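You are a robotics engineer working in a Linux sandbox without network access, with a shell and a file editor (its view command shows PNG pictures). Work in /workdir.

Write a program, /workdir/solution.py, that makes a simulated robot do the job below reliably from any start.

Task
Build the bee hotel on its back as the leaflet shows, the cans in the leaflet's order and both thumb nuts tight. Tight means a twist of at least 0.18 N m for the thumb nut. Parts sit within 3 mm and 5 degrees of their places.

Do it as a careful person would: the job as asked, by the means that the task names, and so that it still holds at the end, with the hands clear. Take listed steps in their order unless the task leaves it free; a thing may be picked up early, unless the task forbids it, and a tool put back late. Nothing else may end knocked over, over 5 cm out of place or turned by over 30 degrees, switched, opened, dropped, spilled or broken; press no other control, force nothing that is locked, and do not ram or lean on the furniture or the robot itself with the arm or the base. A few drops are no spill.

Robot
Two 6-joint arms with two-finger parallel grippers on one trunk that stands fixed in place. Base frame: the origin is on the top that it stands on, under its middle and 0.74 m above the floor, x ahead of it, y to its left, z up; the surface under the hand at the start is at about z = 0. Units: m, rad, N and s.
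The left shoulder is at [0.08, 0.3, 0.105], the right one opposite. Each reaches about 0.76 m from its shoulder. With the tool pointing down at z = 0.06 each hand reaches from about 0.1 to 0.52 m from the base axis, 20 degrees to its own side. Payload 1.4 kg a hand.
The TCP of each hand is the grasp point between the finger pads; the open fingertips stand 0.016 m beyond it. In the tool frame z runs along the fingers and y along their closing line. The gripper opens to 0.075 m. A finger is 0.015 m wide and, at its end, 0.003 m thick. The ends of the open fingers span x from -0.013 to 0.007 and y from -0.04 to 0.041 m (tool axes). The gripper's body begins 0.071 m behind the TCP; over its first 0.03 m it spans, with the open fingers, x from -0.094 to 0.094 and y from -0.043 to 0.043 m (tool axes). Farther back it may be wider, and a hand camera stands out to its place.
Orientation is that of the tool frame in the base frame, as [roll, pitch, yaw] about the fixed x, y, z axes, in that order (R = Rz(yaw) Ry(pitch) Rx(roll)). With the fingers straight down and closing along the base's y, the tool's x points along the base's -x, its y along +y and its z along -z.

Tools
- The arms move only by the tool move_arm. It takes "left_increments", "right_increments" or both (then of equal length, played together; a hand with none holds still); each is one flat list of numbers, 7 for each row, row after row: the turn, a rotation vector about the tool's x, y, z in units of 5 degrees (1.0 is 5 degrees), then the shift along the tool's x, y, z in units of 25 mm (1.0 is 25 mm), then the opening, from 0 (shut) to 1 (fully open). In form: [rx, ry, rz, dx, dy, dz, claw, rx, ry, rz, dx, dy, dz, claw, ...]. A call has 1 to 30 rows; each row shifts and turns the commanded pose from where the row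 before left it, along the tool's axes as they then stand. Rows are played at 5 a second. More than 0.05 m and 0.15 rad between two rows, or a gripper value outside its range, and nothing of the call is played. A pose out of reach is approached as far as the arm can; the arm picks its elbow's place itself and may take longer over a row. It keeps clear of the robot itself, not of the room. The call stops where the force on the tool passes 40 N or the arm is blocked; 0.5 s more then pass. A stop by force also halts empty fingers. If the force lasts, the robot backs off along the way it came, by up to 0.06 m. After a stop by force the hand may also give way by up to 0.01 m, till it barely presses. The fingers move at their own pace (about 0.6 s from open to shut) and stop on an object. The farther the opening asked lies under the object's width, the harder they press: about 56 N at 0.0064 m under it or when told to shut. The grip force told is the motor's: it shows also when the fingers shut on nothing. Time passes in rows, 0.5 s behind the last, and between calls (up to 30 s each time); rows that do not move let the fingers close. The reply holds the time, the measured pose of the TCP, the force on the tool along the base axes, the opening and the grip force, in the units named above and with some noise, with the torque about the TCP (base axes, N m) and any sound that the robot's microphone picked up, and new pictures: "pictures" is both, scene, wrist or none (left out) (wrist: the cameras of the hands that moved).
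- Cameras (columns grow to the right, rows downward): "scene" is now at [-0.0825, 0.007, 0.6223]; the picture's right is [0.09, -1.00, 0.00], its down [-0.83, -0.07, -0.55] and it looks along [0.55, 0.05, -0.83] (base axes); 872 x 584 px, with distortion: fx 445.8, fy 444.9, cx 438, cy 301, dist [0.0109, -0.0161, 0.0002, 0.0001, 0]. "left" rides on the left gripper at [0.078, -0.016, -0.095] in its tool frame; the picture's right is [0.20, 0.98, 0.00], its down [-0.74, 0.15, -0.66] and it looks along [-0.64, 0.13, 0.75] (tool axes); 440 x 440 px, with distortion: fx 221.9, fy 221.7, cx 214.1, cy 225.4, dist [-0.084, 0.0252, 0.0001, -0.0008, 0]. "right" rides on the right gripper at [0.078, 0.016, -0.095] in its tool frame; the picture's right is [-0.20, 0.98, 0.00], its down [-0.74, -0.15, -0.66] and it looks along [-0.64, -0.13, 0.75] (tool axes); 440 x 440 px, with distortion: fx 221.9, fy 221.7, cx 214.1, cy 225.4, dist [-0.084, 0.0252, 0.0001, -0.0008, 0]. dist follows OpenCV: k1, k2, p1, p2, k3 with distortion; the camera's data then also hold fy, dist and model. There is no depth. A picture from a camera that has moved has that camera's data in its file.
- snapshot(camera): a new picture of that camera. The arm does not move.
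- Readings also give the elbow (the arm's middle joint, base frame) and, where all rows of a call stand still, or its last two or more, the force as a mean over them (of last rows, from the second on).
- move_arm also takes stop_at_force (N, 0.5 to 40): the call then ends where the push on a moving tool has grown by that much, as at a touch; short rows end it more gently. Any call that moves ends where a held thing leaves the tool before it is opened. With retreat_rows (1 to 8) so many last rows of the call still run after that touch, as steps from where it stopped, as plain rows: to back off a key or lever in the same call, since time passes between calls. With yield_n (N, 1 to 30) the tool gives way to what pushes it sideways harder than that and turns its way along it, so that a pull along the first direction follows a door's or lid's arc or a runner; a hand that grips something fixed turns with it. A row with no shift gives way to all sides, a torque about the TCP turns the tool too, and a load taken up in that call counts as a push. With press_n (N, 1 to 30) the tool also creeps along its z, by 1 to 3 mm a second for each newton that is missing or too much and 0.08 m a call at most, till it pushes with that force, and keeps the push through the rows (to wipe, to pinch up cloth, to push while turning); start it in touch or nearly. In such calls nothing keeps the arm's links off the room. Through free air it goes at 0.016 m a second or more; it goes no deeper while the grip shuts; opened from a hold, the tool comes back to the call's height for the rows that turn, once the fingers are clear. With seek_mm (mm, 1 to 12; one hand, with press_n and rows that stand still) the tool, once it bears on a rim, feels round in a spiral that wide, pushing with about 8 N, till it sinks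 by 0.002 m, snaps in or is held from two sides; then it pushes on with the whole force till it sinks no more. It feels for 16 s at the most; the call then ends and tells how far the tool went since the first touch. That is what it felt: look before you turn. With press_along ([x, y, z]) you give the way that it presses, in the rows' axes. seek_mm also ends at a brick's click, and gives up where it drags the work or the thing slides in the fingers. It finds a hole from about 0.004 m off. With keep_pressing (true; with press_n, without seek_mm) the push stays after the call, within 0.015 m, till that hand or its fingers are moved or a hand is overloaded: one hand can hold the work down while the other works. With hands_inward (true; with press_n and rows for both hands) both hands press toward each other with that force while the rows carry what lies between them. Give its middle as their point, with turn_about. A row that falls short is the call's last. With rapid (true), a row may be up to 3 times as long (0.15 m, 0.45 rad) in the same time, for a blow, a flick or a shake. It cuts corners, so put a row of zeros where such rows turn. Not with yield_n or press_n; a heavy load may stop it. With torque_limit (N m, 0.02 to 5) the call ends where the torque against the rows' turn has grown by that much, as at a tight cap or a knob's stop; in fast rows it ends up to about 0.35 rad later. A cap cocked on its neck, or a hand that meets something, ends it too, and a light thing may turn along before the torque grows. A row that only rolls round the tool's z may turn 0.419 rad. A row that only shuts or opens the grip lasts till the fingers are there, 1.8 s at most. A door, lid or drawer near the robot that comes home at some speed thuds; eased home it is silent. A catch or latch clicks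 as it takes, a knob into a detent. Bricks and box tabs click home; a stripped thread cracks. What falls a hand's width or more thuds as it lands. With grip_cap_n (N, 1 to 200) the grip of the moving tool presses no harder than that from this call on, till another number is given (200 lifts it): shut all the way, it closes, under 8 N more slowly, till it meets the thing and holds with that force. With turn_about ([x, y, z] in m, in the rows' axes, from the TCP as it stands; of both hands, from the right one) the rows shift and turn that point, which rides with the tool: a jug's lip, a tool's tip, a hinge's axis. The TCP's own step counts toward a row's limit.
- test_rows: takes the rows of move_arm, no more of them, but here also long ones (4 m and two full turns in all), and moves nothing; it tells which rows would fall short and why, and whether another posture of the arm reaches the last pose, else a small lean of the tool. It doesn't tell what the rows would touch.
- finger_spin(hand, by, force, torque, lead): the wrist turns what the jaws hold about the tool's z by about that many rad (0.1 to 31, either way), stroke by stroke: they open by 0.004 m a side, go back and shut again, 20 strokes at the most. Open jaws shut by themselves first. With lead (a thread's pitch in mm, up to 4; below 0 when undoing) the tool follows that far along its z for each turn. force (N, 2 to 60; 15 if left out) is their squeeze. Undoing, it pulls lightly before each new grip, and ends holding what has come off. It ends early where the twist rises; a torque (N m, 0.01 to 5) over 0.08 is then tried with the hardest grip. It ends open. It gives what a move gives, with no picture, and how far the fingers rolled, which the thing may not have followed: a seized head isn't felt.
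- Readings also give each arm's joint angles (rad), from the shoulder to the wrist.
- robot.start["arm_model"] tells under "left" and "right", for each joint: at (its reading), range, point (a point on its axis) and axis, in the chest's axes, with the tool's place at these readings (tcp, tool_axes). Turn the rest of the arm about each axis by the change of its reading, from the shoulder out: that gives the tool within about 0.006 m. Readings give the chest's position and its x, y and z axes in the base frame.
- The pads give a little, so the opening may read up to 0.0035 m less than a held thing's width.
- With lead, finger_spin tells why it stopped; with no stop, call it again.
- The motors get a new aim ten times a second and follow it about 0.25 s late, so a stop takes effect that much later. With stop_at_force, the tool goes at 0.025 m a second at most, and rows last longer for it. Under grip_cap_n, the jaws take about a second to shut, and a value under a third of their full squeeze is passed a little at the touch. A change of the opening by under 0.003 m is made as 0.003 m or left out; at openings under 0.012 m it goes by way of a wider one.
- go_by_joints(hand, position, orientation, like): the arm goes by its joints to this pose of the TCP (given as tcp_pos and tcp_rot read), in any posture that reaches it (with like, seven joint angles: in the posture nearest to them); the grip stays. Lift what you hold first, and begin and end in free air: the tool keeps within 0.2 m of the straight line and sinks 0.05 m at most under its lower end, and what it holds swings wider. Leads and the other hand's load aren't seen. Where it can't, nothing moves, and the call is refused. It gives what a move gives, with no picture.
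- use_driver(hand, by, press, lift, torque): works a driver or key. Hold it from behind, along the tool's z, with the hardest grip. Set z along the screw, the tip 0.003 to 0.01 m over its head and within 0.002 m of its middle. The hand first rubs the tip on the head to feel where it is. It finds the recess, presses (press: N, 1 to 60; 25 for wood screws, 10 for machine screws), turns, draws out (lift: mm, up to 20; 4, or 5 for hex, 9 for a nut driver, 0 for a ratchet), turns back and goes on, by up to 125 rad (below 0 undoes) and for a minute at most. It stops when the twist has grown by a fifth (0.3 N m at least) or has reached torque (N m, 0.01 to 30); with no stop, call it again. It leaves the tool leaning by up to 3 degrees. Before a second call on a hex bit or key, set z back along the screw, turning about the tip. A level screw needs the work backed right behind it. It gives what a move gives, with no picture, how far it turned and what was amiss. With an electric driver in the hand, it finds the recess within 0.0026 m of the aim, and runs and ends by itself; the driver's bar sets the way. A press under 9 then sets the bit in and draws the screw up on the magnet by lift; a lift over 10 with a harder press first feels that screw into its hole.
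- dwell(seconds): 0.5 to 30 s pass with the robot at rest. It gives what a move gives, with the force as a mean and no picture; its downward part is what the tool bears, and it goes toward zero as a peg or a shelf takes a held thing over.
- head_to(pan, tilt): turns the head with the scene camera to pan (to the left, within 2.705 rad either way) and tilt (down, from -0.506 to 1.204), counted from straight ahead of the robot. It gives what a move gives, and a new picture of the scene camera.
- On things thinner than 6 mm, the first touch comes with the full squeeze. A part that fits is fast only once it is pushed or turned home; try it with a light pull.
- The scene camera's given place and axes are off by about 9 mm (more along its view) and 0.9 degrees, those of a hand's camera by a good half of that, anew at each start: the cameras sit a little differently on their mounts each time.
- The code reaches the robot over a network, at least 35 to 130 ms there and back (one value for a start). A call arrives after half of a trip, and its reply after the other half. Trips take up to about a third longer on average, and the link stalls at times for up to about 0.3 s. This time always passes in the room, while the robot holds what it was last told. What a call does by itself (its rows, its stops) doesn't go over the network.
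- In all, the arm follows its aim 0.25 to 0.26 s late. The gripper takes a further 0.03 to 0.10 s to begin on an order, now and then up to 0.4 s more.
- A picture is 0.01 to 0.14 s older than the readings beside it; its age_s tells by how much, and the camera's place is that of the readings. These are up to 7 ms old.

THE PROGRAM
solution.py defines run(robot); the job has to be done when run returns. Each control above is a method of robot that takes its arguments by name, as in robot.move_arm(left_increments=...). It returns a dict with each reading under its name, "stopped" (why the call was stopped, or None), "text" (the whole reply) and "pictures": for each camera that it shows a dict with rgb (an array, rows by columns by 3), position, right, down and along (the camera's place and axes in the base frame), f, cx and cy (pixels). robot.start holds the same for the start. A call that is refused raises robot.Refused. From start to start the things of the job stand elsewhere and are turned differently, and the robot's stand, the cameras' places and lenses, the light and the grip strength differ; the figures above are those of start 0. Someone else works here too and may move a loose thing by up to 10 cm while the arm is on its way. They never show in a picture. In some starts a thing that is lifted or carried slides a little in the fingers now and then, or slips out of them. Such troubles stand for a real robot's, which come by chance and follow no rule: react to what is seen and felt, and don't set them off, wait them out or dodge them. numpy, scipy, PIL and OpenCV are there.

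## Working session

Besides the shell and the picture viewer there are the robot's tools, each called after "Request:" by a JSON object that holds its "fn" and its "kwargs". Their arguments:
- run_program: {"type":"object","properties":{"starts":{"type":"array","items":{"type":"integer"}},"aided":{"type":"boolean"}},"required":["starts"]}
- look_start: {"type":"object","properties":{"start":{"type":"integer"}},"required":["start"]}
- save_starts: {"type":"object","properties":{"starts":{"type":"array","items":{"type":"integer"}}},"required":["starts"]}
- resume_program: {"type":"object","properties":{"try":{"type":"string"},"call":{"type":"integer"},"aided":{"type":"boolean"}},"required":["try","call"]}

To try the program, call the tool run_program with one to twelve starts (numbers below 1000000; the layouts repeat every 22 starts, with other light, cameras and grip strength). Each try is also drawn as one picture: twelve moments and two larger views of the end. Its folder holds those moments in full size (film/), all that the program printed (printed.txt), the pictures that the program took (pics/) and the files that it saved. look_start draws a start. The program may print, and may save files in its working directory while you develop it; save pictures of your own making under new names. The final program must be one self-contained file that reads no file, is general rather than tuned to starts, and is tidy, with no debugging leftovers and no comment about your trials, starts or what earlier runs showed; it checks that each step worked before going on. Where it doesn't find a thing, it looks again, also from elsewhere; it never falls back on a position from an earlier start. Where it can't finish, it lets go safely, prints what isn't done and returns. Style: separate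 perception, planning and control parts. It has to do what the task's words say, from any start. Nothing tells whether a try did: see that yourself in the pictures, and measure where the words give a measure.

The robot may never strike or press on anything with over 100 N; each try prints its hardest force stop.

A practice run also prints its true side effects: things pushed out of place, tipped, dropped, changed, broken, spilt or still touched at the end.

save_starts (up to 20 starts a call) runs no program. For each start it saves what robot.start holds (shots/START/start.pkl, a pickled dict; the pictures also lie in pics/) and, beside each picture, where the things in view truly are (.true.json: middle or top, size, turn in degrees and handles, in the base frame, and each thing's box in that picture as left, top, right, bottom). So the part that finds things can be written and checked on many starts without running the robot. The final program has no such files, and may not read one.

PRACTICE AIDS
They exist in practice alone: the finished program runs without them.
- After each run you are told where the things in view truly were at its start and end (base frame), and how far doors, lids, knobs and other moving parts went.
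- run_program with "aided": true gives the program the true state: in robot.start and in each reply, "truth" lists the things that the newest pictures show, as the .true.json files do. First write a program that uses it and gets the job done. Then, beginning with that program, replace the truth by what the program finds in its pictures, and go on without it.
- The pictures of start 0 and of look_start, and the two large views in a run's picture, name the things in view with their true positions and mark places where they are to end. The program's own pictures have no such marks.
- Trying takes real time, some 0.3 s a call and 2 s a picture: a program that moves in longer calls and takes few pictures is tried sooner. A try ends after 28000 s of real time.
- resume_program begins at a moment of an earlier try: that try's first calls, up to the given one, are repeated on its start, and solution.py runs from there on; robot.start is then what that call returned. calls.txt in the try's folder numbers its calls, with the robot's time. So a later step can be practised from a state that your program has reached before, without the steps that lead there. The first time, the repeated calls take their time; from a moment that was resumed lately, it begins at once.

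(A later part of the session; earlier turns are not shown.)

```bash
cd /workdir; cat src/h_plan.py
```

```text
# ======================================================================================
# Planning: room round the things, grips and routes
# ======================================================================================

class Stuck(Exception):
    """The job cannot go on."""


class Setback(Exception):
    """A step has failed, and has to be planned afresh."""


@functools.lru_cache(maxsize=None)
def gripper_skin(opening):
    """Points on the fingertips, and on the rest of the hand."""
    solids = gripper_solids(opening)
    return skin(solids[:2], 6), np.vstack([skin(solids[2:4], 13), skin(solids[4::2], 18), skin(solids[5:6], 25)])


@functools.lru_cache(maxsize=None)
def thing_skin(kind, whole=False):
    """Points all over a part; of a long one just those near its foot, unless the whole is asked for."""
    points = skin(kind.shape.solids, float(np.clip(np.ptp(kind.shape.corners(), axis=0).max() / 12, 6, 9)))
    return points[points[:, 2] < 0.3 * kind.height + 6] if kind.period and not whole else points


class Room(Relief):
    """The heights of all that stands on the table, each grown sideways by several margins."""

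    MARGINS = np.array([0, 1, 2, 3, 5, 8, 12, 18])

    def __init__(self, world, without=()):
        super().__init__(world.obstacles(without))
        layers = [self.heights]
        for step in np.diff(self.MARGINS):
            layers.append(cv2.dilate(layers[-1], cv2.getStructuringElement(cv2.MORPH_ELLIPSE, (2 * step + 1,) * 2)))
        self.layers = np.stack(layers, -1).reshape(-1, len(layers))

    def around(self, poses, points, upward=1.0):
        """For each pose, the margin that its points keep; upward scales the margin from below. -1 if they touch."""
        points = apply_each(poses, points).astype(np.float32)
        cells = self.cells(points)
        heights = self.layers[cells[..., 0] * self.SIZE[1] + cells[..., 1]]
        kept = ((points[..., 2:] - heights).min(-2) >= upward * self.MARGINS).sum(-1)
        return np.r_[-1, self.MARGINS][kept]

    def headroom(self, kind, pose, margin):
        """How far a part has to rise from a pose until it has this margin all round."""
        rises = np.arange(0, 130, 2.0)
        poses = np.array([shifted(pose, (rise + 1) * UP) for rise in rises])
        return rises[np.argmax(self.around(poses, thing_skin(kind), 0.0) >= margin)]

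    def for_hand(self, poses, opening, upward=1.0):
        tips, body = gripper_skin(round(opening))
        return self.around(poses, tips, upward), self.around(poses, body)


def hand_pose(place, heading, pitch):
    """The fingers point down, leaning by pitch towards the heading, which the camera faces too."""
    return pose_of(turn([0, 0, heading]) @ turn([0, -pitch, 0]) @ np.diag([-1.0, 1, -1]), place)


def grip_on(kind, hold, pitch):
    """The tool in a thing's axes, with the fingertips as deep as its kind takes."""
    x, y, heading = hold
    pinch = 5.0 if kind.depth < 13 else 7.0
    height = kind.height - kind.depth + pinch * math.cos(pitch) + 7.5 * abs(math.sin(pitch))
    return hand_pose((x, y, height), heading, pitch) @ pose_of(None, (pinch - FINGERTIP) * UP)


@functools.lru_cache(maxsize=None)
def off_centre(kind, offset, shallower):
    """The kind with grips for tight corners, in which the part sits near an edge of the pads."""
    holds = [(x + side * math.cos(heading), y + side * math.sin(heading), heading)
             for x, y, heading in kind.holds for side in (-offset, offset)]
    return replace(kind, holds=tuple(holds), depth=kind.depth - shallower)


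def approach_opening(kind):
    return min(FULL_OPENING, kind.width + 12)


def pads_on(kind):
    """Where the fingers meet a part, in the tool's axes."""
    return np.array([(0, -kind.width / 2, 10), (0, kind.width / 2, 10)])


def release_opening(width):
    return width + 5.5


@dataclass(eq=False)
class Seat:
    """Where a part belongs, and how far it goes down from the rim to get there. No owner means the table."""
    owner: Thing
    local: np.ndarray
    depth: float = 0.0
    part: Thing = None
    tries: int = 0          # how often its part has been put right, or screwed on
    turns: float = 0.0      # how far a nut has been screwed on
    tight: bool = False

    def pose(self):
        return self.owner.pose() @ self.local if self.owner else self.local

    def offset(self):
        """How far its part stands off sideways."""
        return np.linalg.norm(self.part.local[:2, 3] - self.local[:2, 3])


@dataclass(eq=False)
class Move:
    hand: str
    grip: np.ndarray    # the tool in the part's axes
    cost: float
    part: Thing = None
    seat: Seat = None


class Planner:
    PITCHES = np.array([-48, -42, -36, -24, -12, 0, 6, 12, 18, 24, 30, 35, 42, 48, 58]) * DEG
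    SPARE = 0.025       # the least distance of a joint from its limits
    FAIR = 6.0          # a move that costs more is worth a change of grip
    DEAR = 30.0         # and one that costs more than this is a last resort

    def __init__(self, world):
        self.world, self.failed, self.dice = world, [], np.random.default_rng(0)
        self.wrists = {hand: [(link, skin([solid], 25)) for link, solid in world.links[hand][-2:]] for hand in HANDS}

    def way_out(self, poses, sunk):
        """The tool's shift for each mm that it rises: straight up, but along the fingers from the table beside an arm."""
        bases = np.array([tool.linkage.base[:2] for tool in self.world.tools.values()])
        beside = np.linalg.norm(poses[..., None, :2, 3] - bases, axis=-1).min(-1, keepdims=True) < (0 if sunk else 120)
        ways = np.where(beside, -poses[..., :3, 2], UP - poses[..., 2:3, 1] * poses[..., :3, 1])
        return ways / np.maximum(ways[..., 2:], 0.5)

    def costs(self, room, hand, poses, opening, lift):
        """What it costs to work with the tool at each pose and to leave it by this shift; infinite where it cannot."""
        tool, costs = self.world.tools[hand], np.full(poses.shape[:-2], np.inf)
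        levels, spare = tool.joints_for(np.stack([poses, shifted(poses, lift)]))
        joints, spare = levels[0], spare.min(0)
        reached = spare > self.SPARE
        if reached.any():
            tips, body = room.for_hand(poses[reached], opening, 0.0)
            crowding = np.interp(tips, (0, 1, 3, 5), (12, 5, 1, 0)) + np.interp(body, (3, 8, 12, 18), (8, 2, 0.5, 0))
            costs[reached] = np.where((tips < 0) | (body < 3), np.inf, crowding) + np.interp(
                spare[reached], (self.SPARE, 0.06, 0.12), (3, 0.7, 0)) + 0.15 * joints[reached, 5] ** 2
            gaps = np.minimum(*(self.elbow_room(hand, level[reached], opening) for level in levels))
            gaps = np.where(self.wrist_room(room, hand, joints[reached]) < 8, -np.inf, gaps)
            costs[reached] += np.where(gaps < -6, np.inf, np.interp(gaps, (-6, -2, 6, 15, 25), (22, 10, 4, 1.2, 0)))
        return costs

    def wrist_room(self, room, hand, joints):
        """For each posture, the margin that forearm and wrist keep from the things."""
        tool = self.world.tools[hand]
        frames = tool.root.pose() @ tool.linkage.frames(joints)
        return np.min([room.around(frames[:, link], points) for link, points in self.wrists[hand]], 0)

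    def elbow_room(self, hand, joints, opening):
        """For each posture, how far gripper and wrist stay from where the robot would stop them to spare its own body."""
        own, other = (self.world.tools[arm].linkage for arm in (hand, other_hand(hand)))
        readings = joints - self.world.tools[hand].error(joints)
        tools, pivots = own.forward(readings), own.hinges(readings)[0]
        points = guard_points(hand, opening) @ tools[:, :3, :3].transpose(0, 2, 1) + tools[:, None, :3, 3]
        zones = [*BODY_ZONES, (pivots[:, None, 1], pivots[:, None, 2], 63),
                 (*other.hinges(self.parked(other_hand(hand)))[0][1:3], 88)]
        gaps = [distance_to_segment(points, start, end).min(1) - radius for start, end, radius in zones]
        gaps += [distance_to_segment(pivots[:, 3:], start, end).min(1) - radius - 45 for start, end, radius in BODY_ZONES]
        return np.min(gaps, 0)

    def grips(self, kind):
        """All grips, by hold and pitch, and then by the turns that leave the part the same."""
        grips = np.array([grip_on(kind, hold, pitch) for hold in kind.holds for pitch in self.PITCHES])
        return kind.turns() @ grips[:, None]

    def pick_costs(self, room, kind, pose, sunk=0.0):
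        """For each hand, the cost of each grip."""
        poses = pose @ self.grips(kind)
        slant, lift = (poses[..., 2, 1] / 0.2) ** 2, max(sunk + 8, 22) * self.way_out(poses, sunk)
        return {hand: self.costs(room, hand, poses, approach_opening(kind), lift) + slant for hand in HANDS}

    def righting_costs(self, room, kind):
        """For each hand and grip, what it costs to set a fallen part down here and there, turned towards standing."""
        stops = np.array([shifted(stop.pose(), 1.5 * UP) for stop in self.table_seats(room, kind.righted)[:30]])
        grips = inverse(kind.quarter) @ self.grips(kind)[:, :1]
        poses, fit = (stops[:, None] @ kind.righted.turns()).reshape(-1, 4, 4) @ grips, grips[:, 0, 2, 2] < -0.5
        costs = {hand: np.full(poses.shape[:2], np.inf) for hand in HANDS}
        for hand in HANDS:
            costs[hand][fit] = self.costs(room, hand, poses[fit], release_opening(kind.width), 20 * UP)
        return costs

    def place_costs(self, room, kind, seat):
        if kind.righted and seat.owner:
            return self.righting_costs(room, kind)
        lift, opening = (room.headroom(kind, seat.pose(), 4) + 6) * UP, release_opening(kind.width)
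        poses = shifted(seat.pose(), 1.5 * UP) @ self.grips(kind)
        return {hand: self.with_twist(kind, self.costs(room, hand, poses, opening, lift)) for hand in HANDS}

    @staticmethod
    def with_twist(kind, costs):
        """The costs by turn, for a part that has to be turned on clockwise from there."""
        return np.max([np.roll(costs, steps, -1) for steps in range(round(kind.twist / TURN_STEP) + 1)], 0)

    def distrust(self, part, hand, grips):
        """An extra cost for the grips that are like one that has failed on this part."""
        costs = 0.0
        for move in self.failed:
            if move.part is part and move.hand == hand:
                cosines = ((grips[..., :3, :3] * move.grip[:3, :3]).sum((-1, -2)) - 1) / 2
                costs = costs + 0.5 + 4 * np.exp(8 * (cosines - 1))
        return costs

    def best_move(self, kind, picks, places):
        """The hand and the grip that suit both ends of a move best."""
        leaning = np.tile((self.PITCHES / (20 * DEG)) ** 2, len(kind.holds))
        totals = np.array([picks[hand] + (places[hand].min(1) + leaning)[:, None] for hand in HANDS])
        hand, *grip = np.unravel_index(totals.argmin(), totals.shape)
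        return Move(HANDS[hand], self.grips(kind)[tuple(grip)], totals.min())

    def table_seats(self, room, kind):
        """Free places between the arms, where a part can change hands."""
        yaws = np.arange(0, kind.period - 0.1, 30 * DEG) if kind.period else [0.0]
        poses = level_poses([(*place, yaw) for place in grid(110, 410, -220, 260, 20).reshape(-1, 2) for yaw in yaws])
        kept = room.around(level_pose(0, 0, 1) @ poses, thing_skin(kind), 0.0)
        free = self.dice.permutation(np.flatnonzero(kept >= 18))
        return [Seat(None, poses[index]) for index in free[:120]]

    def onward(self, room, kind, stop, places):
        """The cost of taking a part from a stop on the table to its seat."""
        return self.best_move(kind, self.pick_costs(room, kind, stop.pose()), places).cost

    def share_out(self, kind, parts, seats):
        """Shares the parts out among the seats, and gives the next move: straight there, or by way of the table."""
        room, cleared = Room(self.world), Room(self.world, parts)
        picks = [{hand: costs + self.distrust(part, hand, self.grips(kind)) for hand, costs in
                  self.pick_costs(room, kind, part.pose(), cleared.headroom(kind, part.pose(), 1)).items()} for part in parts]
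        places = [self.place_costs(cleared if len(parts) == 1 else room, kind, seat) for seat in seats]
        moves = [[self.best_move(kind, pick, place) for place in places] for pick in picks]
        costs = np.array([[min(move.cost, self.DEAR) for move in row] for row in moves])
        pairs = sorted(zip(*linear_sum_assignment(costs ** 2)), key=lambda pair: (costs[pair] > self.FAIR, -costs[pair]))
        for i, j in pairs:
            best = replace(moves[i][j], part=parts[i], seat=seats[j])
            if best.cost > self.FAIR:
                for stop in self.table_seats(Room(self.world, [parts[i]]), kind):
                    first = self.best_move(kind, picks[i], self.pick_costs(room, kind, stop.pose()))
                    if first.cost + 3 < best.cost:
                        cost = first.cost + 3 + self.onward(room, kind, stop, places[j])
                        best = replace(first, cost=cost, part=parts[i], seat=stop) if cost < best.cost else best
            if best.cost < np.inf:
                break
        return best

    def next_move(self, parts, seats):
        """The next move: with the usual grips where they serve. Its cost is infinite if there is none."""
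        kind = parts[0].kind
        best = self.share_out(kind, parts, seats)
        for offset, shallower in ((4.5, 0), (8, 0), (4.5, 0.3 * kind.depth)):
            if best.cost > self.DEAR:
                move = self.share_out(off_centre(kind, offset, shallower), parts, seats)
                best = move if move.cost < best.cost else best
        return best

    def rake_for(self, part):
        """A hand and a path by which its shut fingers draw a part out into the open; None if there is none."""
        room, relief, tips = Room(self.world, [part]), Relief(self.world.obstacles()), gripper_skin(0)[0]
        points, ways = apply(part.pose(), thing_skin(part.kind, True)), at_height(circle(1, 16), 0)
        middle, top = points.mean(0) * (1, 1, 0), points[:, 2].max()
        gains = np.mean([room.around(level_poses(step * ways), points + UP, 0.0) for step in (6, 14, 22, 30, 45)], 0)
        options = [(hand_pose(middle - back * way, heading, pitch), (back + 25) * way, gain)
                   for way, gain in zip(ways, gains) if gain >= gains.max() - 3
                   for back in np.multiply((0.1, 0.4, 0.7, 1.0), ((middle - points) @ way).max() + 6)
                   for heading in np.arange(24) * TURN_STEP for pitch in self.PITCHES[3:12:2]]
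        starts, strokes, gains = map(np.array, zip(*options))
        paths = np.array([shifted(starts @ pose_of(None, -FINGERTIP * UP), share * strokes) for share in np.linspace(0, 1, 9)])
        on_part, beside = (np.array([ground.rested(poses, tips)[0][:, 2, 3] for poses in paths]) for ground in (relief, room))
        paths[..., 2, 3] = np.maximum(np.clip(on_part - 4.5, on_part[0] - 10, on_part[0] - 3), beside + 2.5)
        hooks = np.minimum(top - apply_each(paths[0], FINGERTIP * UP[None])[:, 0, 2], 12)
        merits = hooks + 0.5 * gains + self.dice.normal(size=len(gains))
        costs = np.array([self.costs(room, hand, paths[::2], 0, 25 * UP).max(0) - merits for hand in HANDS])
        hand, best = np.unravel_index(costs.argmin(), costs.shape)
        note("rake", HANDS[hand], paths[0, best], tuple(strokes[best]), tuple(paths[:, best, 2, 3]), costs.min(), len(options))  #dev
        return (HANDS[hand], paths[:, best]) if costs.min() < np.inf else None

    def stop_for(self, hand, seat):
        """A place on the table for the held part, from which it can go on to its seat."""
        room, kind = Room(self.world), self.world.tools[hand].held.kind
        places, stops = self.place_costs(room, kind, seat), self.table_seats(room, kind)
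        costs = [self.turn_at(room, hand, stop)[1] + min(self.onward(room, kind, stop, places), 50) for stop in stops]
        if min(costs, default=np.inf) == np.inf:
            raise Stuck(f"there is no place to put the {kind.name} down")
        return stops[np.argmin(costs)]

    def turn_at(self, room, hand, seat):
        """The turn of the held part in its seat that suits the hand best."""
        tool = self.world.tools[hand]
        kind, turns = tool.held.kind, tool.held.kind.turns()
        poses = shifted(seat.pose(), 4 * UP) @ turns @ inverse(tool.held.local)
        lift = (room.headroom(kind, seat.pose(), 4) + 1) * UP
        costs = self.with_twist(kind, self.costs(room, hand, poses, release_opening(tool.gap) - 2, lift))
        return turns[costs.argmin()], costs.min()

    def sweep(self, nut, widest):
        """The best way to turn a nut: a hand, its grip, and the headings at which a stroke begins and ends."""
        room, best, least = Room(self.world, [nut]), None, np.inf
        poses = level_pose(*nut.pose()[:2, 3], WALL + ROOF_THICKNESS) @ self.grips(NUT)
        for hand in HANDS:
            costs = self.costs(room, hand, poses, approach_opening(NUT), (THREAD + 18) * UP)
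            for steps in range(2, 1 + round(widest / TURN_STEP)):
                totals = (np.max([np.roll(costs, step, -1) for step in range(steps + 1)], 0)
                          + (self.PITCHES[:, None] / (20 * DEG)) ** 2 + 24 / steps)
                pitch, first = np.unravel_index(totals.argmin(), totals.shape)
                if totals.min() < least:
                    grip = grip_on(NUT, NUT.holds[0], self.PITCHES[pitch])
                    best, least = (hand, grip, first * TURN_STEP, (first - steps) * TURN_STEP), totals.min()
        if best is None:
            raise Stuck("no hand can turn the thumb nut")
        return best

    def reachable(self, hand, pose, pivot):
        """Joints for a pose, leaned outwards about a point of the tool as little as the arm needs; None if that fails."""
        tool, point = self.world.tools[hand], apply(pose, pivot)
        axis = np.cross(unit((pose[:3, 3] - tool.linkage.base) * (1, 1, 0)), UP)
        leaned = np.tile(pose, (31, 1, 1))
        leaned[:, :3, :3] = Rotation.from_rotvec(np.outer(np.arange(31) * 1.5 * DEG, axis)).as_matrix() @ pose[:3, :3]
        leaned[:, :3, 3] = point - leaned[:, :3, :3] @ pivot
        joints, spare = tool.joints_for(leaned)
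        return joints[np.argmax(spare > 0.02)] if (spare > 0.02).any() else None

    def lowest_point(self, hand):
        """The middle of the held part's foot, or of the fingertips, in the tool's axes."""
        part = self.world.tools[hand].held
        return part.local[:3, 3] if part else FINGERTIP * UP

    @staticmethod
    def leg_length(start, end):
        return np.abs((end - start) * (420, 350, 300, 200, 150, 90)).max(-1)

    def leg_toll(self, room, hand, start, end, leaving):
        """For coming close to things on a straight move of the joints; infinite if it touches, other than on leaving."""
        tool, part = self.world.tools[hand], self.world.tools[hand].held
        postures = np.linspace(start, end, 2 + int(self.leg_length(start, end) / 6))[1:]
        poses = tool.pose_at(postures)
        kept = np.min([*room.for_hand(poses, tool.opening), self.wrist_room(room, hand, postures)], 0)
        if part:
            kept = np.minimum(kept, room.around(poses @ part.local, thing_skin(part.kind, part.has_fallen)))
        if (kept[3 if leaving else 0:] < 0).any():
            return np.inf
        kept = np.minimum(kept, self.elbow_room(hand, postures, tool.opening) + 3)
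        return np.interp(kept, (-1, 0, 3, 8, 12, 18), (3000, 500, 120, 30, 8, 0)).sum()

    def detours(self, hand, joints):
        """Postures above a given one: with the hand turned the same way, and with the fingers straight down."""
        tool, pivot = self.world.tools[hand], self.lowest_point(hand)
        pose, base = tool.pose_at(joints), tool.linkage.base
        inward = unit((base - pose[:3, 3]) * (1, 1, 0))
        room_inward = max(0.0, (base - pose[:3, 3]) @ inward - 230)
        poses = [shifted(pose, up * UP + min(back, room_inward) * inward)
                 for up, back in ((25, 0), (50, 0), (80, 0), (115, 0), (50, 50), (90, 70), (130, 140))]
        poses += [hand_pose(base + height * UP - reach * inward, yaw_of(pose) + math.pi, 0)
                  for reach, height in ((260, 190), (340, 190), (280, 250))]
        return [via for via in (self.reachable(hand, each, pivot) for each in poses) if via is not None]

    def route(self, room, hand, goal):
        """Joint postures that lead from where the arm is to the goal, round and over the things."""
        start = self.world.tools[hand].joints()
        postures = np.array([start, goal, *self.detours(hand, start), *self.detours(hand, goal)])
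        costs, checked = self.leg_length(postures[:, None], postures) + 20, set()
        while True:
            totals, previous = dijkstra(costs, indices=0, return_predecessors=True)
            if totals[1] == np.inf:
                raise Setback(f"the {hand} hand has no free way there")
            stops = [1]
            while stops[0]:
                stops.insert(0, previous[stops[0]])
            legs = set(zip(stops, stops[1:])) - checked
            if not legs:
                note("route", hand, totals[1], len(stops) - 1, len(checked))  #dev
                return list(postures[stops[1:]])
            for first, last in legs:
                costs[first, last] += self.leg_toll(room, hand, postures[first], postures[last], first == 0)
            checked |= legs

    def parked(self, hand):
        """A posture that is out of the other arm's way and out of the scene camera's view."""
        linkage, heading = self.world.tools[hand].linkage, (65 if hand == "left" else -65) * DEG
        place = linkage.base + (230 * math.cos(heading), 230 * math.sin(heading), 175)
        return linkage.solve(hand_pose(place, heading, 0))[0]

    def viewpoint(self, room, hand, point, roll=0.0, steep=False):
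        """Joints from which the hand's camera sees a point, with the wrist rolled, and if asked from right above; or None."""
        tool = self.world.tools[hand]
        heading = math.atan2(*(point - tool.linkage.base)[1::-1])
        options = itertools.product((0, 12, 24, 36, -15, -30), (-60, -25, 10, -110), (130, 169, 104), (0, -0.4, 0.4))
        poses = np.array([pose_of(turn([0, 0, heading]) @ turn([0, -lean * DEG, 0]), point)
                          @ hand_pose((0, 0, 0), roll + extra, 0) @ pose_of(None, (-ahead, 0, -distance))
                          for lean, ahead, distance, extra in options])
        joints, spare = tool.joints_for(poses)
        kept = np.min([*room.for_hand(shifted(poses, -15 * UP), tool.opening), self.elbow_room(hand, joints, tool.opening)], 0)
        good = (spare > 0.04) & (kept >= 18)
        steepness = np.minimum(unit((poses @ self.world.mounts[hand])[:, :3, 3] - point)[:, 2], 0.95)
        note("view", hand, float(np.max(good * steepness))) if steep else None  #dev
        return joints[np.argmax(good * steepness if steep else good)] if good.any() else None
```

```bash
cd /workdir; cat src/i_control.py src/j_skills.py
```

```text
# ======================================================================================
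# Control: moving the soft arms to where they are truly wanted
# ======================================================================================

class Link:
    """Passes calls to the robot, and their replies to the world."""

    def __init__(self, robot, world):
        self.robot, self.world = robot, world

    def call(self, name, **arguments):
        reply = getattr(self.robot, name)(**arguments)
        note("call", name, arguments, reply)  #dev
        return reply, self.world.take(reply)

    def picture(self, camera):
        view = self.call("snapshot", camera=camera)[1][camera]
        if not self.world.is_at_rest(view):
            self.call("dwell", seconds=1.0)
            view = self.call("snapshot", camera=camera)[1][camera]
        return view

    def turn_head(self, pan, tilt):
        self.call("head_to", pan=pan, tilt=tilt)
        return self.picture("scene")


class Arm:
    """One arm. Its joints stick within a band round their command, so each command leads by that band."""

    FRICTION = np.array([0.31, 0.32, 0.66, 0.38, 0.44, 0.31]) * DEG
    RUBBING = np.array([0, 0.06, 0, 0, 0, 0]) * DEG                 # more friction per N m
    GIVE = np.array([0.2, 0.17, 0.23, 0.21, 0.24, 0.13]) * DEG      # steps this small need only part of the lead
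    DROOP = np.array([0, 0.07, 0.14, 0.04, 0, 0]) * DEG
    SOFTNESS = np.array([0, 0.5, 0.5, 2, 2, 0]) * DEG               # per N m of a load

    def __init__(self, link, hand, start):
        self.link, self.hand, self.tool = link, hand, link.world.tools[hand]
        self.command, self.opening = read_pose(start, hand), FULL_OPENING
        self.bias, self.touching = np.zeros(6), False

    def commands_for(self, path):
        """The joint commands that bring the arm through true joint postures, and the readings to expect."""
        tool, readings = self.tool, path - self.tool.error(path)
        steps, lag = np.diff(np.vstack([tool.reading, readings]), axis=0), tool.lag
        for reading, step in zip(readings, steps):
            lag = np.clip(lag - 2 * step, -tool.BACKLASH, tool.BACKLASH)
            reading += tool.lag - lag
        steps = np.diff(np.vstack([tool.reading, readings]), axis=0)
        lead = (self.FRICTION + self.RUBBING * np.abs(tool.torques(path))) * np.tanh(steps / self.GIVE)
        commands = readings + lead + self.bias - self.DROOP - self.SOFTNESS * tool.torques(path, 0.0)
        return np.clip(commands, tool.linkage.low + 0.003, tool.linkage.high - 0.003), readings

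    def learn(self, wanted):
        """Shifts later commands by some of what the last one fell short."""
        short = wanted - self.tool.reading
        gain = np.interp(np.abs(short), (0.3 * DEG, 0.8 * DEG), (0.08, 0.5))
        self.bias = np.clip(0.95 * self.bias + gain * short, -0.7 * DEG, 0.7 * DEG)

    def send(self, poses, **options):
        """Plays rows through commanded poses of the tool; gives the last reply."""
        rows = []
        for pose in poses:
            parts = math.ceil(max(1e-9, *np.linalg.norm(twist_between(self.command, pose).reshape(2, 3), axis=1) / (0.14, 45)))
            for left in range(parts, 0, -1):
                step = twist_between(self.command, pose) / left
                rows.append([*(step[:3] / (5 * DEG)), *(step[3:] / 25), self.opening / FULL_OPENING])
                self.command = twisted(self.command, step)
        for first in range(0, len(rows), 30):
            flat = [float(value) for row in rows[first:first + 30] for value in row]
            reply = self.link.call("move_arm", **{f"{self.hand}_increments": flat}, **options)[0]
            if reply["stopped"] or any("out of reach" in key for key in reply):
                self.command = read_pose(reply, self.hand)
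                break
        return reply

    def follow(self, path):
        """Goes through true joint postures, one a row."""
        commands, readings = self.commands_for(np.array(path))
        start = self.tool.reading  #dev
        reply = self.send(self.tool.linkage.forward(commands))
        note("follow", self, readings[-1] - start, readings[-1] - self.tool.reading)  #dev
        return reply

    def travel(self, postures):
        """Moves the joints from posture to posture, easing in and out of each."""
        path, here = [], self.tool.joints()
        for posture in postures:
            length = np.abs((posture - here) * (420, 350, 300, 220, 220, 200)).max()
            if length > 0.01:
                shares = np.linspace(0, 1, 2 + int(length / 32 + math.sqrt(length / 30)))[1:]
                path += [here + (posture - here) * (0.5 * share + 0.5 * share ** 2 * (3 - 2 * share)) for share in shares]
            here = posture
        return self.follow(path or [here])

    def line(self, goal, step=8.0):
        """Moves the tool along a straight line to a true pose."""
        here = self.tool.pose()
        twist = twist_between(here, goal)
        count = math.ceil(max(np.linalg.norm(twist[3:]) / step, np.linalg.norm(twist[:3]) / 0.08, 1e-9))
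        poses = np.array([twisted(here, twist * (index + 1) / count) for index in range(count)])
        return self.follow(self.tool.joints_for(poses)[0])

    def nudge(self, goal, free=True):
        """A short step to a true pose. It goes by the joints, which is the most exact way."""
        (command,), (reading,) = self.commands_for(self.tool.joints_for(goal[None])[0])
        pose = self.tool.linkage.forward(command)
        start = self.tool.reading  #dev
        try:
            reply = self.link.call("go_by_joints", hand=self.hand, position=(pose[:3, 3] / 1000).tolist(),
                                   orientation=Rotation.from_matrix(pose[:3, :3]).as_euler("xyz").tolist(),
                                   like=np.insert(command, 2, 0).tolist())[0]
            self.command = read_pose(reply, self.hand) if reply["stopped"] else pose
        except self.link.robot.Refused as refusal:
            note("refused", str(refusal))  #dev
            reply = self.send([pose])
        short = self.tool.pose()[2, 3] - goal[2, 3]
        self.touching = reply[f"{self.hand}_contact_force"][2] + 9.81 * self.tool.load() > 4 and short > 0.8
        if free and not self.touching and not reply["stopped"]:
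            self.learn(reading)
        note("follow", self, reading - start, reading - self.tool.reading)  #dev
        return reply

    def miss(self, goal, points):
        """How far the worst of some points of the tool lies sideways from where it should be, and how far above."""
        offsets = apply(self.tool.pose(), points) - apply(goal, points)
        return np.linalg.norm(offsets[:, :2], axis=1).max(), offsets[:, 2].mean()

    def settle(self, goal, points, tolerance, tries=4):
        """Nudges until the points lie within tolerance sideways or the tool touches; gives whether that came about."""
        for _ in range(tries):
            self.nudge(goal)
            sideways, upward = self.miss(goal, points)
            note("settle", self, sideways, upward)  #dev
            if self.touching or (sideways < tolerance and abs(upward) < 1.2 + tolerance):
                return True
        return False

    def set_fingers(self, opening, **options):
        self.opening = opening
        return self.send([self.command] * 2, **options)


# ======================================================================================
# Control: looking, picking, placing and screwing
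# ======================================================================================

class Hands:
    """The skills from which the job is put together."""

    def __init__(self, robot):
        self.world = World(robot.start)
        note("world", self.world)  #dev
        self.link = Link(robot, self.world)
        self.planner = Planner(self.world)
        self.arms = {hand: Arm(self.link, hand, robot.start) for hand in HANDS}
        self.dice = np.random.default_rng(0)

    def holder(self):
        return next((hand for hand in HANDS if self.world.tools[hand].held), None)

    def check(self, hand, reply):
        """Raises a setback if the held part has gone, or the hand has met something."""
        tool = self.world.tools[hand]
        if (part := tool.held) and tool.opening < 0.7 * tool.gap - 1:
            self.world.lose(part)
            raise Setback(f"the {part.kind.name} has slipped out")
        if reply["stopped"]:
            raise Setback(f"the {hand} hand was stopped: {reply['stopped']}")

    def go(self, hand, goal):
        arm, start = self.arms[hand], self.world.tools[hand].joints()
        self.check(hand, arm.travel(self.planner.route(Room(self.world), hand, goal)))
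        if np.abs(arm.tool.joints() - goal).max() > 0.15:
            self.check(hand, arm.travel(self.planner.route(Room(self.world), hand, start)))
            raise Setback(f"the {hand} arm does not get there that way")

    def park(self, hand):
        goal = self.planner.parked(hand)
        if np.abs(goal - self.world.tools[hand].joints()).max() > 0.1:
            self.go(hand, goal)

    def rise(self, hand, height, way=UP):
        """Lifts the hand along a straight line, leaning it only where the arm is too short."""
        arm, pivot = self.arms[hand], self.planner.lowest_point(hand)
        start = arm.tool.pose()
        steps = np.linspace(0, height, 2 + int(height / 10))[1:]
        path = [self.planner.reachable(hand, shifted(start, step * way), pivot) for step in steps]
        arm.touching = False
        return arm.follow([joints for joints in path if joints is not None] or [arm.tool.joints()])

    def approach(self, hand, pose, opening=None):
        self.park(other_hand(hand))
        goal = self.planner.reachable(hand, pose, self.planner.lowest_point(hand))
        if goal is None:
            raise Setback(f"the {hand} hand cannot get there")
        if opening is not None and abs(opening - self.arms[hand].opening) > 1:
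            self.arms[hand].set_fingers(opening)
        self.go(hand, goal)

    def visit(self, hand, point, roll=0.0, steep=False):
        """Brings a hand's camera over a place; gives whether that hand has got there."""
        goal = self.planner.viewpoint(Room(self.world), hand, np.asarray(point, float), roll, steep)
        if goal is None:
            return False
        try:
            self.park(other_hand(hand))
            self.go(hand, goal)
        except Setback as setback:
            print(f"Leaving out a view: {setback}.")
            return False
        return True

    def look(self, camera, things):
        """Takes a picture. Gives, for each of the things, whether it is where it is believed."""
        seen = self.world.see_all(self.link.picture(camera), things)
        return [seen[thing] for thing in things]

    def glance(self):
        """Checks the table with the head camera, and finds what has been moved."""
        view = self.link.picture("scene")
        for thing, seen in self.world.see_all(view).items():
            if seen is False and thing.kind is not LEAFLET:
                self.world.find_again(view, thing, 130)

    def look_for(self, hand, thing):
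        """Searches round the place where a thing has been, with the hand's camera and then with the head's."""
        if not any(self.world.find_again(self.link.picture(camera), thing, 130) for camera in (hand, "scene")):
            self.park(hand)
            if not self.world.find_again(self.link.picture("scene"), thing, 200) and thing.kind.width and thing in self.world.things:
                self.world.lose(thing)
        raise Setback(f"the {thing.kind.name} has moved")

    def straddle(self, hand, part, grip, way=UP):
        """Brings the open fingers down on both sides of a part."""
        arm, kind = self.arms[hand], part.kind
        tips, opening = pads_on(kind), approach_opening(kind)

        def above(height):
            return shifted(part.pose() @ grip, height * way)

        def look():
            seen = self.look(hand, part.lineage())
            note("pick", kind.name, hand, seen, part.pose(), "pitch", (math.pi - lean_of(grip)) / DEG)  #dev
            if not any(seen):
                self.look_for(hand, part.lineage()[0])

        self.approach(hand, above(kind.depth + 25), opening)
        look()
        if self.planner.costs(Room(self.world), hand, above(2.5)[None], opening - 2, 8 * way)[0] == np.inf:
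            raise Setback(f"there is no room round the {kind.name}")
        arm.settle(above(kind.depth + 6), tips, 0.15 * (opening - kind.width))
        look()
        self.check(hand, arm.line(above(4)))
        arm.settle(above(0), tips, 1.2, 3)
        if arm.miss(above(0), tips)[1] > 0.35 * kind.depth:
            raise Setback(f"the fingers do not get down beside the {kind.name}")

    def pinch(self, hand, part, force=FULL_GRIP):
        arm, kind = self.arms[hand], part.kind
        arm.set_fingers(0, grip_cap_n=force)
        width = arm.tool.opening
        note("width", width)  #dev
        if not -4 < width - kind.width < 2:
            arm.set_fingers(approach_opening(kind))
            if width < 0.3 * kind.width:
                self.world.lose(part)
            raise Setback(f"the fingers have missed the {kind.name}")

    def pick(self, hand, part, grip):
        sunk, lineage = Room(self.world, [part]).headroom(part.kind, part.pose(), 1), part.lineage()
        way = self.planner.way_out(part.pose() @ grip, sunk)
        self.straddle(hand, part, grip, way)
        self.pinch(hand, part)
        self.world.grasp(hand, part)
        self.check(hand, self.rise(hand, sunk + 14, way))
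        seen = self.look(hand, lineage)
        note("held", seen, inverse(part.local))  #dev

    def rake(self, part, hand, path):
        """Draws a part along with the shut fingers."""
        arm, before = self.arms[hand], part.pose()[:3, 3]
        self.approach(hand, shifted(path[0], 35 * UP), 0)
        self.look(hand, [part])
        path = shifted(path, part.pose()[:3, 3] - before)
        arm.settle(shifted(path[0], 15 * UP), FINGERTIP * UP[None], 1.0)
        self.check(hand, arm.line(path[0], 4.0))
        self.check(hand, arm.follow(arm.tool.joints_for(path)[0]))
        self.check(hand, self.rise(hand, 40))

    def lay_down(self, hand):
        """Lowers the held part straight down till something bears it, and lets go."""
        arm = self.arms[hand]
        for _ in range(int(arm.tool.pose()[2, 3] / 5)):
            if not arm.touching:
                arm.nudge(shifted(arm.tool.pose(), -5 * UP), free=False)
        arm.set_fingers(release_opening(arm.tool.gap))
        self.world.release(hand, None)
        self.rise(hand, 50)


class Placing:
    """Brings the part that a hand holds into a seat."""

    ATTEMPTS = 7

    def __init__(self, hands, hand, seat):
        self.hands, self.world, self.hand, self.seat = hands, hands.world, hand, seat
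        self.arm = hands.arms[hand]
        self.part, room = self.arm.tool.held, Room(self.world)
        self.kind = self.part.kind
        self.twist = hands.planner.turn_at(room, hand, seat)[0]
        self.clear = max(room.headroom(self.kind, seat.pose(), 6), seat.depth)
        self.anchors = seat.owner.lineage() if seat.owner else []
        self.offset = np.eye(4)

    def above(self, height, yaw=0.0):
        """The tool's pose that holds the part so high over its seat."""
        return self.seat.pose() @ self.offset @ level_pose(0, 0, height, yaw) @ self.twist @ inverse(self.part.local)

    def heights(self):
        """Of the corners of the part's foot, over its seat."""
        return apply(inverse(self.seat.pose()) @ self.part.pose(), self.kind.foot)[:, 2]

    def aim(self, height, tolerance, tries=3):
        return self.arm.settle(self.above(height), apply(self.part.local, self.kind.foot), tolerance, tries)

    def step_to(self, height, yaw=0.0):
        self.hands.check(self.hand, self.arm.nudge(self.above(height, yaw), free=False))

    def look(self):
        self.world.belief.loosen(self.part.span, 0.004 * self.part.leeway())
        *seen, _ = self.hands.look(self.hand, [*self.anchors, self.part])
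        if False in seen and True not in seen:
            self.hands.rise(self.hand, max(5, self.clear + 15 - self.heights().min()))
            self.hands.look_for(self.hand, self.anchors[0])

    def arrive(self):
        note("place", self.kind.name, self.seat.pose(), "clear", self.clear)  #dev
        self.hands.approach(self.hand, self.above(self.clear + 16))
        self.look()
        if self.hands.planner.turn_at(Room(self.world), self.hand, self.seat)[1] == np.inf:
            raise Setback(f"the {self.kind.name} does not go in with this grip")
        self.aim(self.clear + 10, 1.5, 4)
        if self.clear > self.seat.depth + 4 and not self.arm.touching:
            self.look()
            self.hands.check(self.hand, self.arm.line(self.above(self.seat.depth + 10)))

    def line_up(self):
        """Holds the part just over the rim."""
        for _ in range(2):
            self.look()
            if self.aim(self.seat.depth + 3.5, 0.3 + 0.35 * self.kind.lead_in):
                break

    def lower(self):
        """Goes down in steps for as long as the part slides in; gives whether it has got home."""
        rim = aim = self.seat.depth
        for step in (4.5, 5.5, 10, 11, 11, 11, 5, 5):
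            height = self.heights().max()
            inside = height < rim - 4
            if not rim or height < 3.5 or height - aim > (10 if inside else 6.5) or (self.arm.touching and not inside):
                break
            aim = max(aim - step, min(0, aim - 3))
            self.step_to(aim)
            if self.kind.period and step < 5:
                self.look()
            note("  enter", self.arm.miss(self.above(0), apply(self.part.local, self.kind.foot))[0], self.heights().max() - aim)  #dev
        return self.heights().max() < 6

    def back_out(self):
        """Lifts the part off whatever stopped it, and learns from the height at which that was."""
        heights, rim = self.heights(), self.seat.depth
        note("  blocked", heights.min() - rim, heights.max() - rim)  #dev
        if self.seat.owner and self.arm.touching and 1 < heights.min() - rim < 9:
            self.world.touch(self.part, self.seat.owner, self.kind.foot[heights.argmin()], self.seat.local[2, 3] + rim)
        self.hands.check(self.hand, self.hands.rise(self.hand, max(4, rim + 8 - self.heights().min())))
        self.world.belief.loosen(self.part.span, 0.1 * self.part.leeway())
        self.hands.look("scene", [self.part])

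    def insert(self):
        for attempt in range(self.ATTEMPTS):
            scatter = self.hands.dice.normal(size=3) * self.kind.lead_in * min(0.25 * attempt, 0.8)
            self.offset = level_pose(*scatter[:2], 0, scatter[2] / 100)
            self.line_up()
            if self.lower():
                return
            self.back_out()
        raise Setback(f"the {self.kind.name} does not go in")

    def set_down(self):
        """Goes on down till the seat bears the part; without a push if that could slide it off its place."""
        if self.kind.roomy and self.seat.owner:
            self.look()
            self.aim(2.0, 0.8, 2)
            self.aim(0.6, 0.6)
        for push in () if self.kind.roomy and self.seat.owner else (2, 4.5, 7):
            if not self.arm.touching:
                self.step_to(-push)
        note("  down", self.heights().min(), self.heights().max())  #dev

    def let_go(self):
        self.arm.nudge(shifted(self.arm.tool.pose(), 0.3 * UP), free=False)
        self.arm.set_fingers(release_opening(self.arm.tool.gap))
        self.world.release(self.hand, self.seat.owner)
        if not self.seat.owner:
            self.world.settle(self.part)
        self.hands.check(self.hand, self.hands.rise(self.hand, self.kind.depth + 18))

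    def sits_right(self):
        seen = self.hands.look(self.hand, [*self.anchors, self.part])
        note("placed", seen, twist_between(self.seat.pose() @ self.twist, self.part.pose()) / np.r_[DEG, DEG, DEG, 1, 1, 1])  #dev
        offsets = apply(self.part.pose(), self.kind.foot) - apply(self.seat.pose() @ self.twist, self.kind.foot)
        return seen[-1] is not False and np.abs(offsets).max() < 5.0

    def verify(self):
        """Looks at the part in its seat; if that leaves a doubt, again from two other sides."""
        for roll in (None, 0.9, -0.9):
            if roll:
                self.world.belief.loosen(self.part.span, self.part.leeway())
                self.hands.visit(self.hand, self.part.top(), roll)
            if self.sits_right() or not self.seat.owner:
                break
        else:
            raise Setback(f"the {self.kind.name} does not sit right")
        if self.seat.owner:
            self.world.settle(self.part, self.seat.local @ self.twist)
            self.seat.part, self.part.fitted = self.part, True

    def run(self):
        self.arrive()
        self.insert()
        self.set_down()
        self.let_go()
        self.verify()


class Threading(Placing):
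    """Sets a nut on its stud and turns it till the thread has caught."""

    ATTEMPTS = 3

    def back_out(self):
        """A nut that has met the stud off its middle may have tilted between the fingers."""
        super().back_out()
        self.world.belief.loosen(self.part.span, self.part.at_pinch(spread((0.1, 6, 0.1), 0.1)))

    def lower(self):
        for aim in (0, -2.5, -4.5):
            if not self.arm.touching:
                self.step_to(aim)
        height, twist = self.heights().max(), self.kind.twist
        note("  nut on", height, self.arm.miss(self.above(0), apply(self.part.local, self.kind.foot))[0])  #dev
        if not -3 < height < THREAD_MOUTH + 1.5:
            return False
        turning = np.array([self.above(height - 3, -twist * share) for share in np.linspace(0.2, 1, 5)])
        self.hands.check(self.hand, self.arm.follow(self.arm.tool.joints_for(turning)[0]))
        height = self.heights().max()
        self.step_to(height + 6.5, -twist)
        note("  nut pull", height, self.heights().max() - height)  #dev
        if self.heights().max() > height + 2.5:
            return False
        self.twist = level_pose(0, 0, 0, -twist) @ self.twist
        return True

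    def set_down(self):
        self.step_to(self.heights().max() - 1)


class Screwing:
    """Runs a nut that has caught its thread down the stud, stroke by stroke, and tightens it."""

    LIGHT_GRIP = 11         # N; the fingers slip before they can overtighten
    AIMED_TORQUE = 0.45     # N m as read, well beyond what the wrist's friction and the reading's scatter add
    LEAST_TORQUE = 0.33     # N m as read, enough where the hardest grip slips

    def __init__(self, hands, seat, widest):
        self.hands, self.world, self.seat, self.nut = hands, hands.world, seat, seat.part
        self.hand, self.grip, self.first, self.last = hands.planner.sweep(self.nut, widest)
        self.arm, self.heading = hands.arms[self.hand], self.first
        note("nut sweep", self.hand, (math.pi - lean_of(self.grip)) / DEG, (self.first - self.last) / DEG)  #dev

    def pose(self, heading):
        return level_pose(*self.nut.pose()[:3, 3], heading) @ self.grip

    def height(self):
        """Of the nut over the roof."""
        return self.nut.local[2, 3] - ROOF_THICKNESS

    def look(self):
        return self.hands.look(self.hand, self.nut.lineage())

    def swing(self, heading):
        """Turns the hand about the stud; gives the twist that the wrist feels then."""
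        headings = np.linspace(self.heading, heading, 2 + int(abs(heading - self.heading) / 0.13))[1:]
        reply = self.arm.follow(self.arm.tool.joints_for(np.array([self.pose(each) for each in headings]))[0])
        self.hands.check(self.hand, reply)
        self.heading, fingers = heading, self.arm.tool.pose()[:3, 2]
        return np.dot(reply[f"{self.hand}_torque"], fingers) / fingers[2]

    def take_hold(self, force):
        """Goes back to where a stroke begins, and grips the nut there."""
        if self.heading != self.first:
            self.arm.set_fingers(approach_opening(NUT) - 2)
            self.look()
            self.swing(self.first)
            if not any(self.look()):
                raise Setback("the thumb nut is not where it was")
            self.arm.settle(self.pose(self.first), pads_on(NUT), 1.0, 2)
        self.hands.pinch(self.hand, self.nut, force)

    def run_down(self):
        turns = max((THREAD + 0.6) / THREAD_PITCH - self.seat.turns, (self.height() - 1.5) / THREAD_PITCH)
        stroke = (self.first - self.last) / (2 * math.pi)
        for _ in range(math.ceil(turns / stroke)):
            self.take_hold(self.LIGHT_GRIP)
            torque = self.swing(self.last)
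            self.seat.turns += stroke
            self.world.sink(self.nut, min(THREAD_PITCH * stroke, max(self.height(), 0)))
            note("  nut stroke", self.height(), torque)  #dev

    def tighten(self):
        """Turns on in small steps with the hardest grip; gives whether the twist has risen far enough."""
        torques = [0.0]
        for _ in range(math.ceil(3 * math.pi / (self.first - self.last))):
            self.take_hold(FULL_GRIP)
            while self.heading > self.last:
                torques.append(self.swing(max(self.last, self.heading - (2.5 if torques[-1] > 0.17 else 8) * DEG)))
                note("  nut torque", torques[-1])  #dev
                if torques[-1] > self.AIMED_TORQUE or sum(torque > self.LEAST_TORQUE for torque in torques) > 7:
                    return True
        return False

    def run(self):
        hands = self.hands
        try:
            hands.straddle(self.hand, self.nut, inverse(self.nut.pose()) @ self.pose(self.first))
            self.run_down()
            tight = self.tighten()
        finally:
            self.arm.set_fingers(approach_opening(NUT) - 2, grip_cap_n=FULL_GRIP)
        hands.check(self.hand, hands.rise(self.hand, 30))
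        self.world.belief.loosen(self.nut.span, spread(0.01, (0.01, 0.01, 1.5)))
        self.look()
        note("nut done", tight, self.height())  #dev
        if not tight or self.height() > 3.0:
            raise Setback("the thumb nut is not tight on the roof")
        self.seat.tight = True
```

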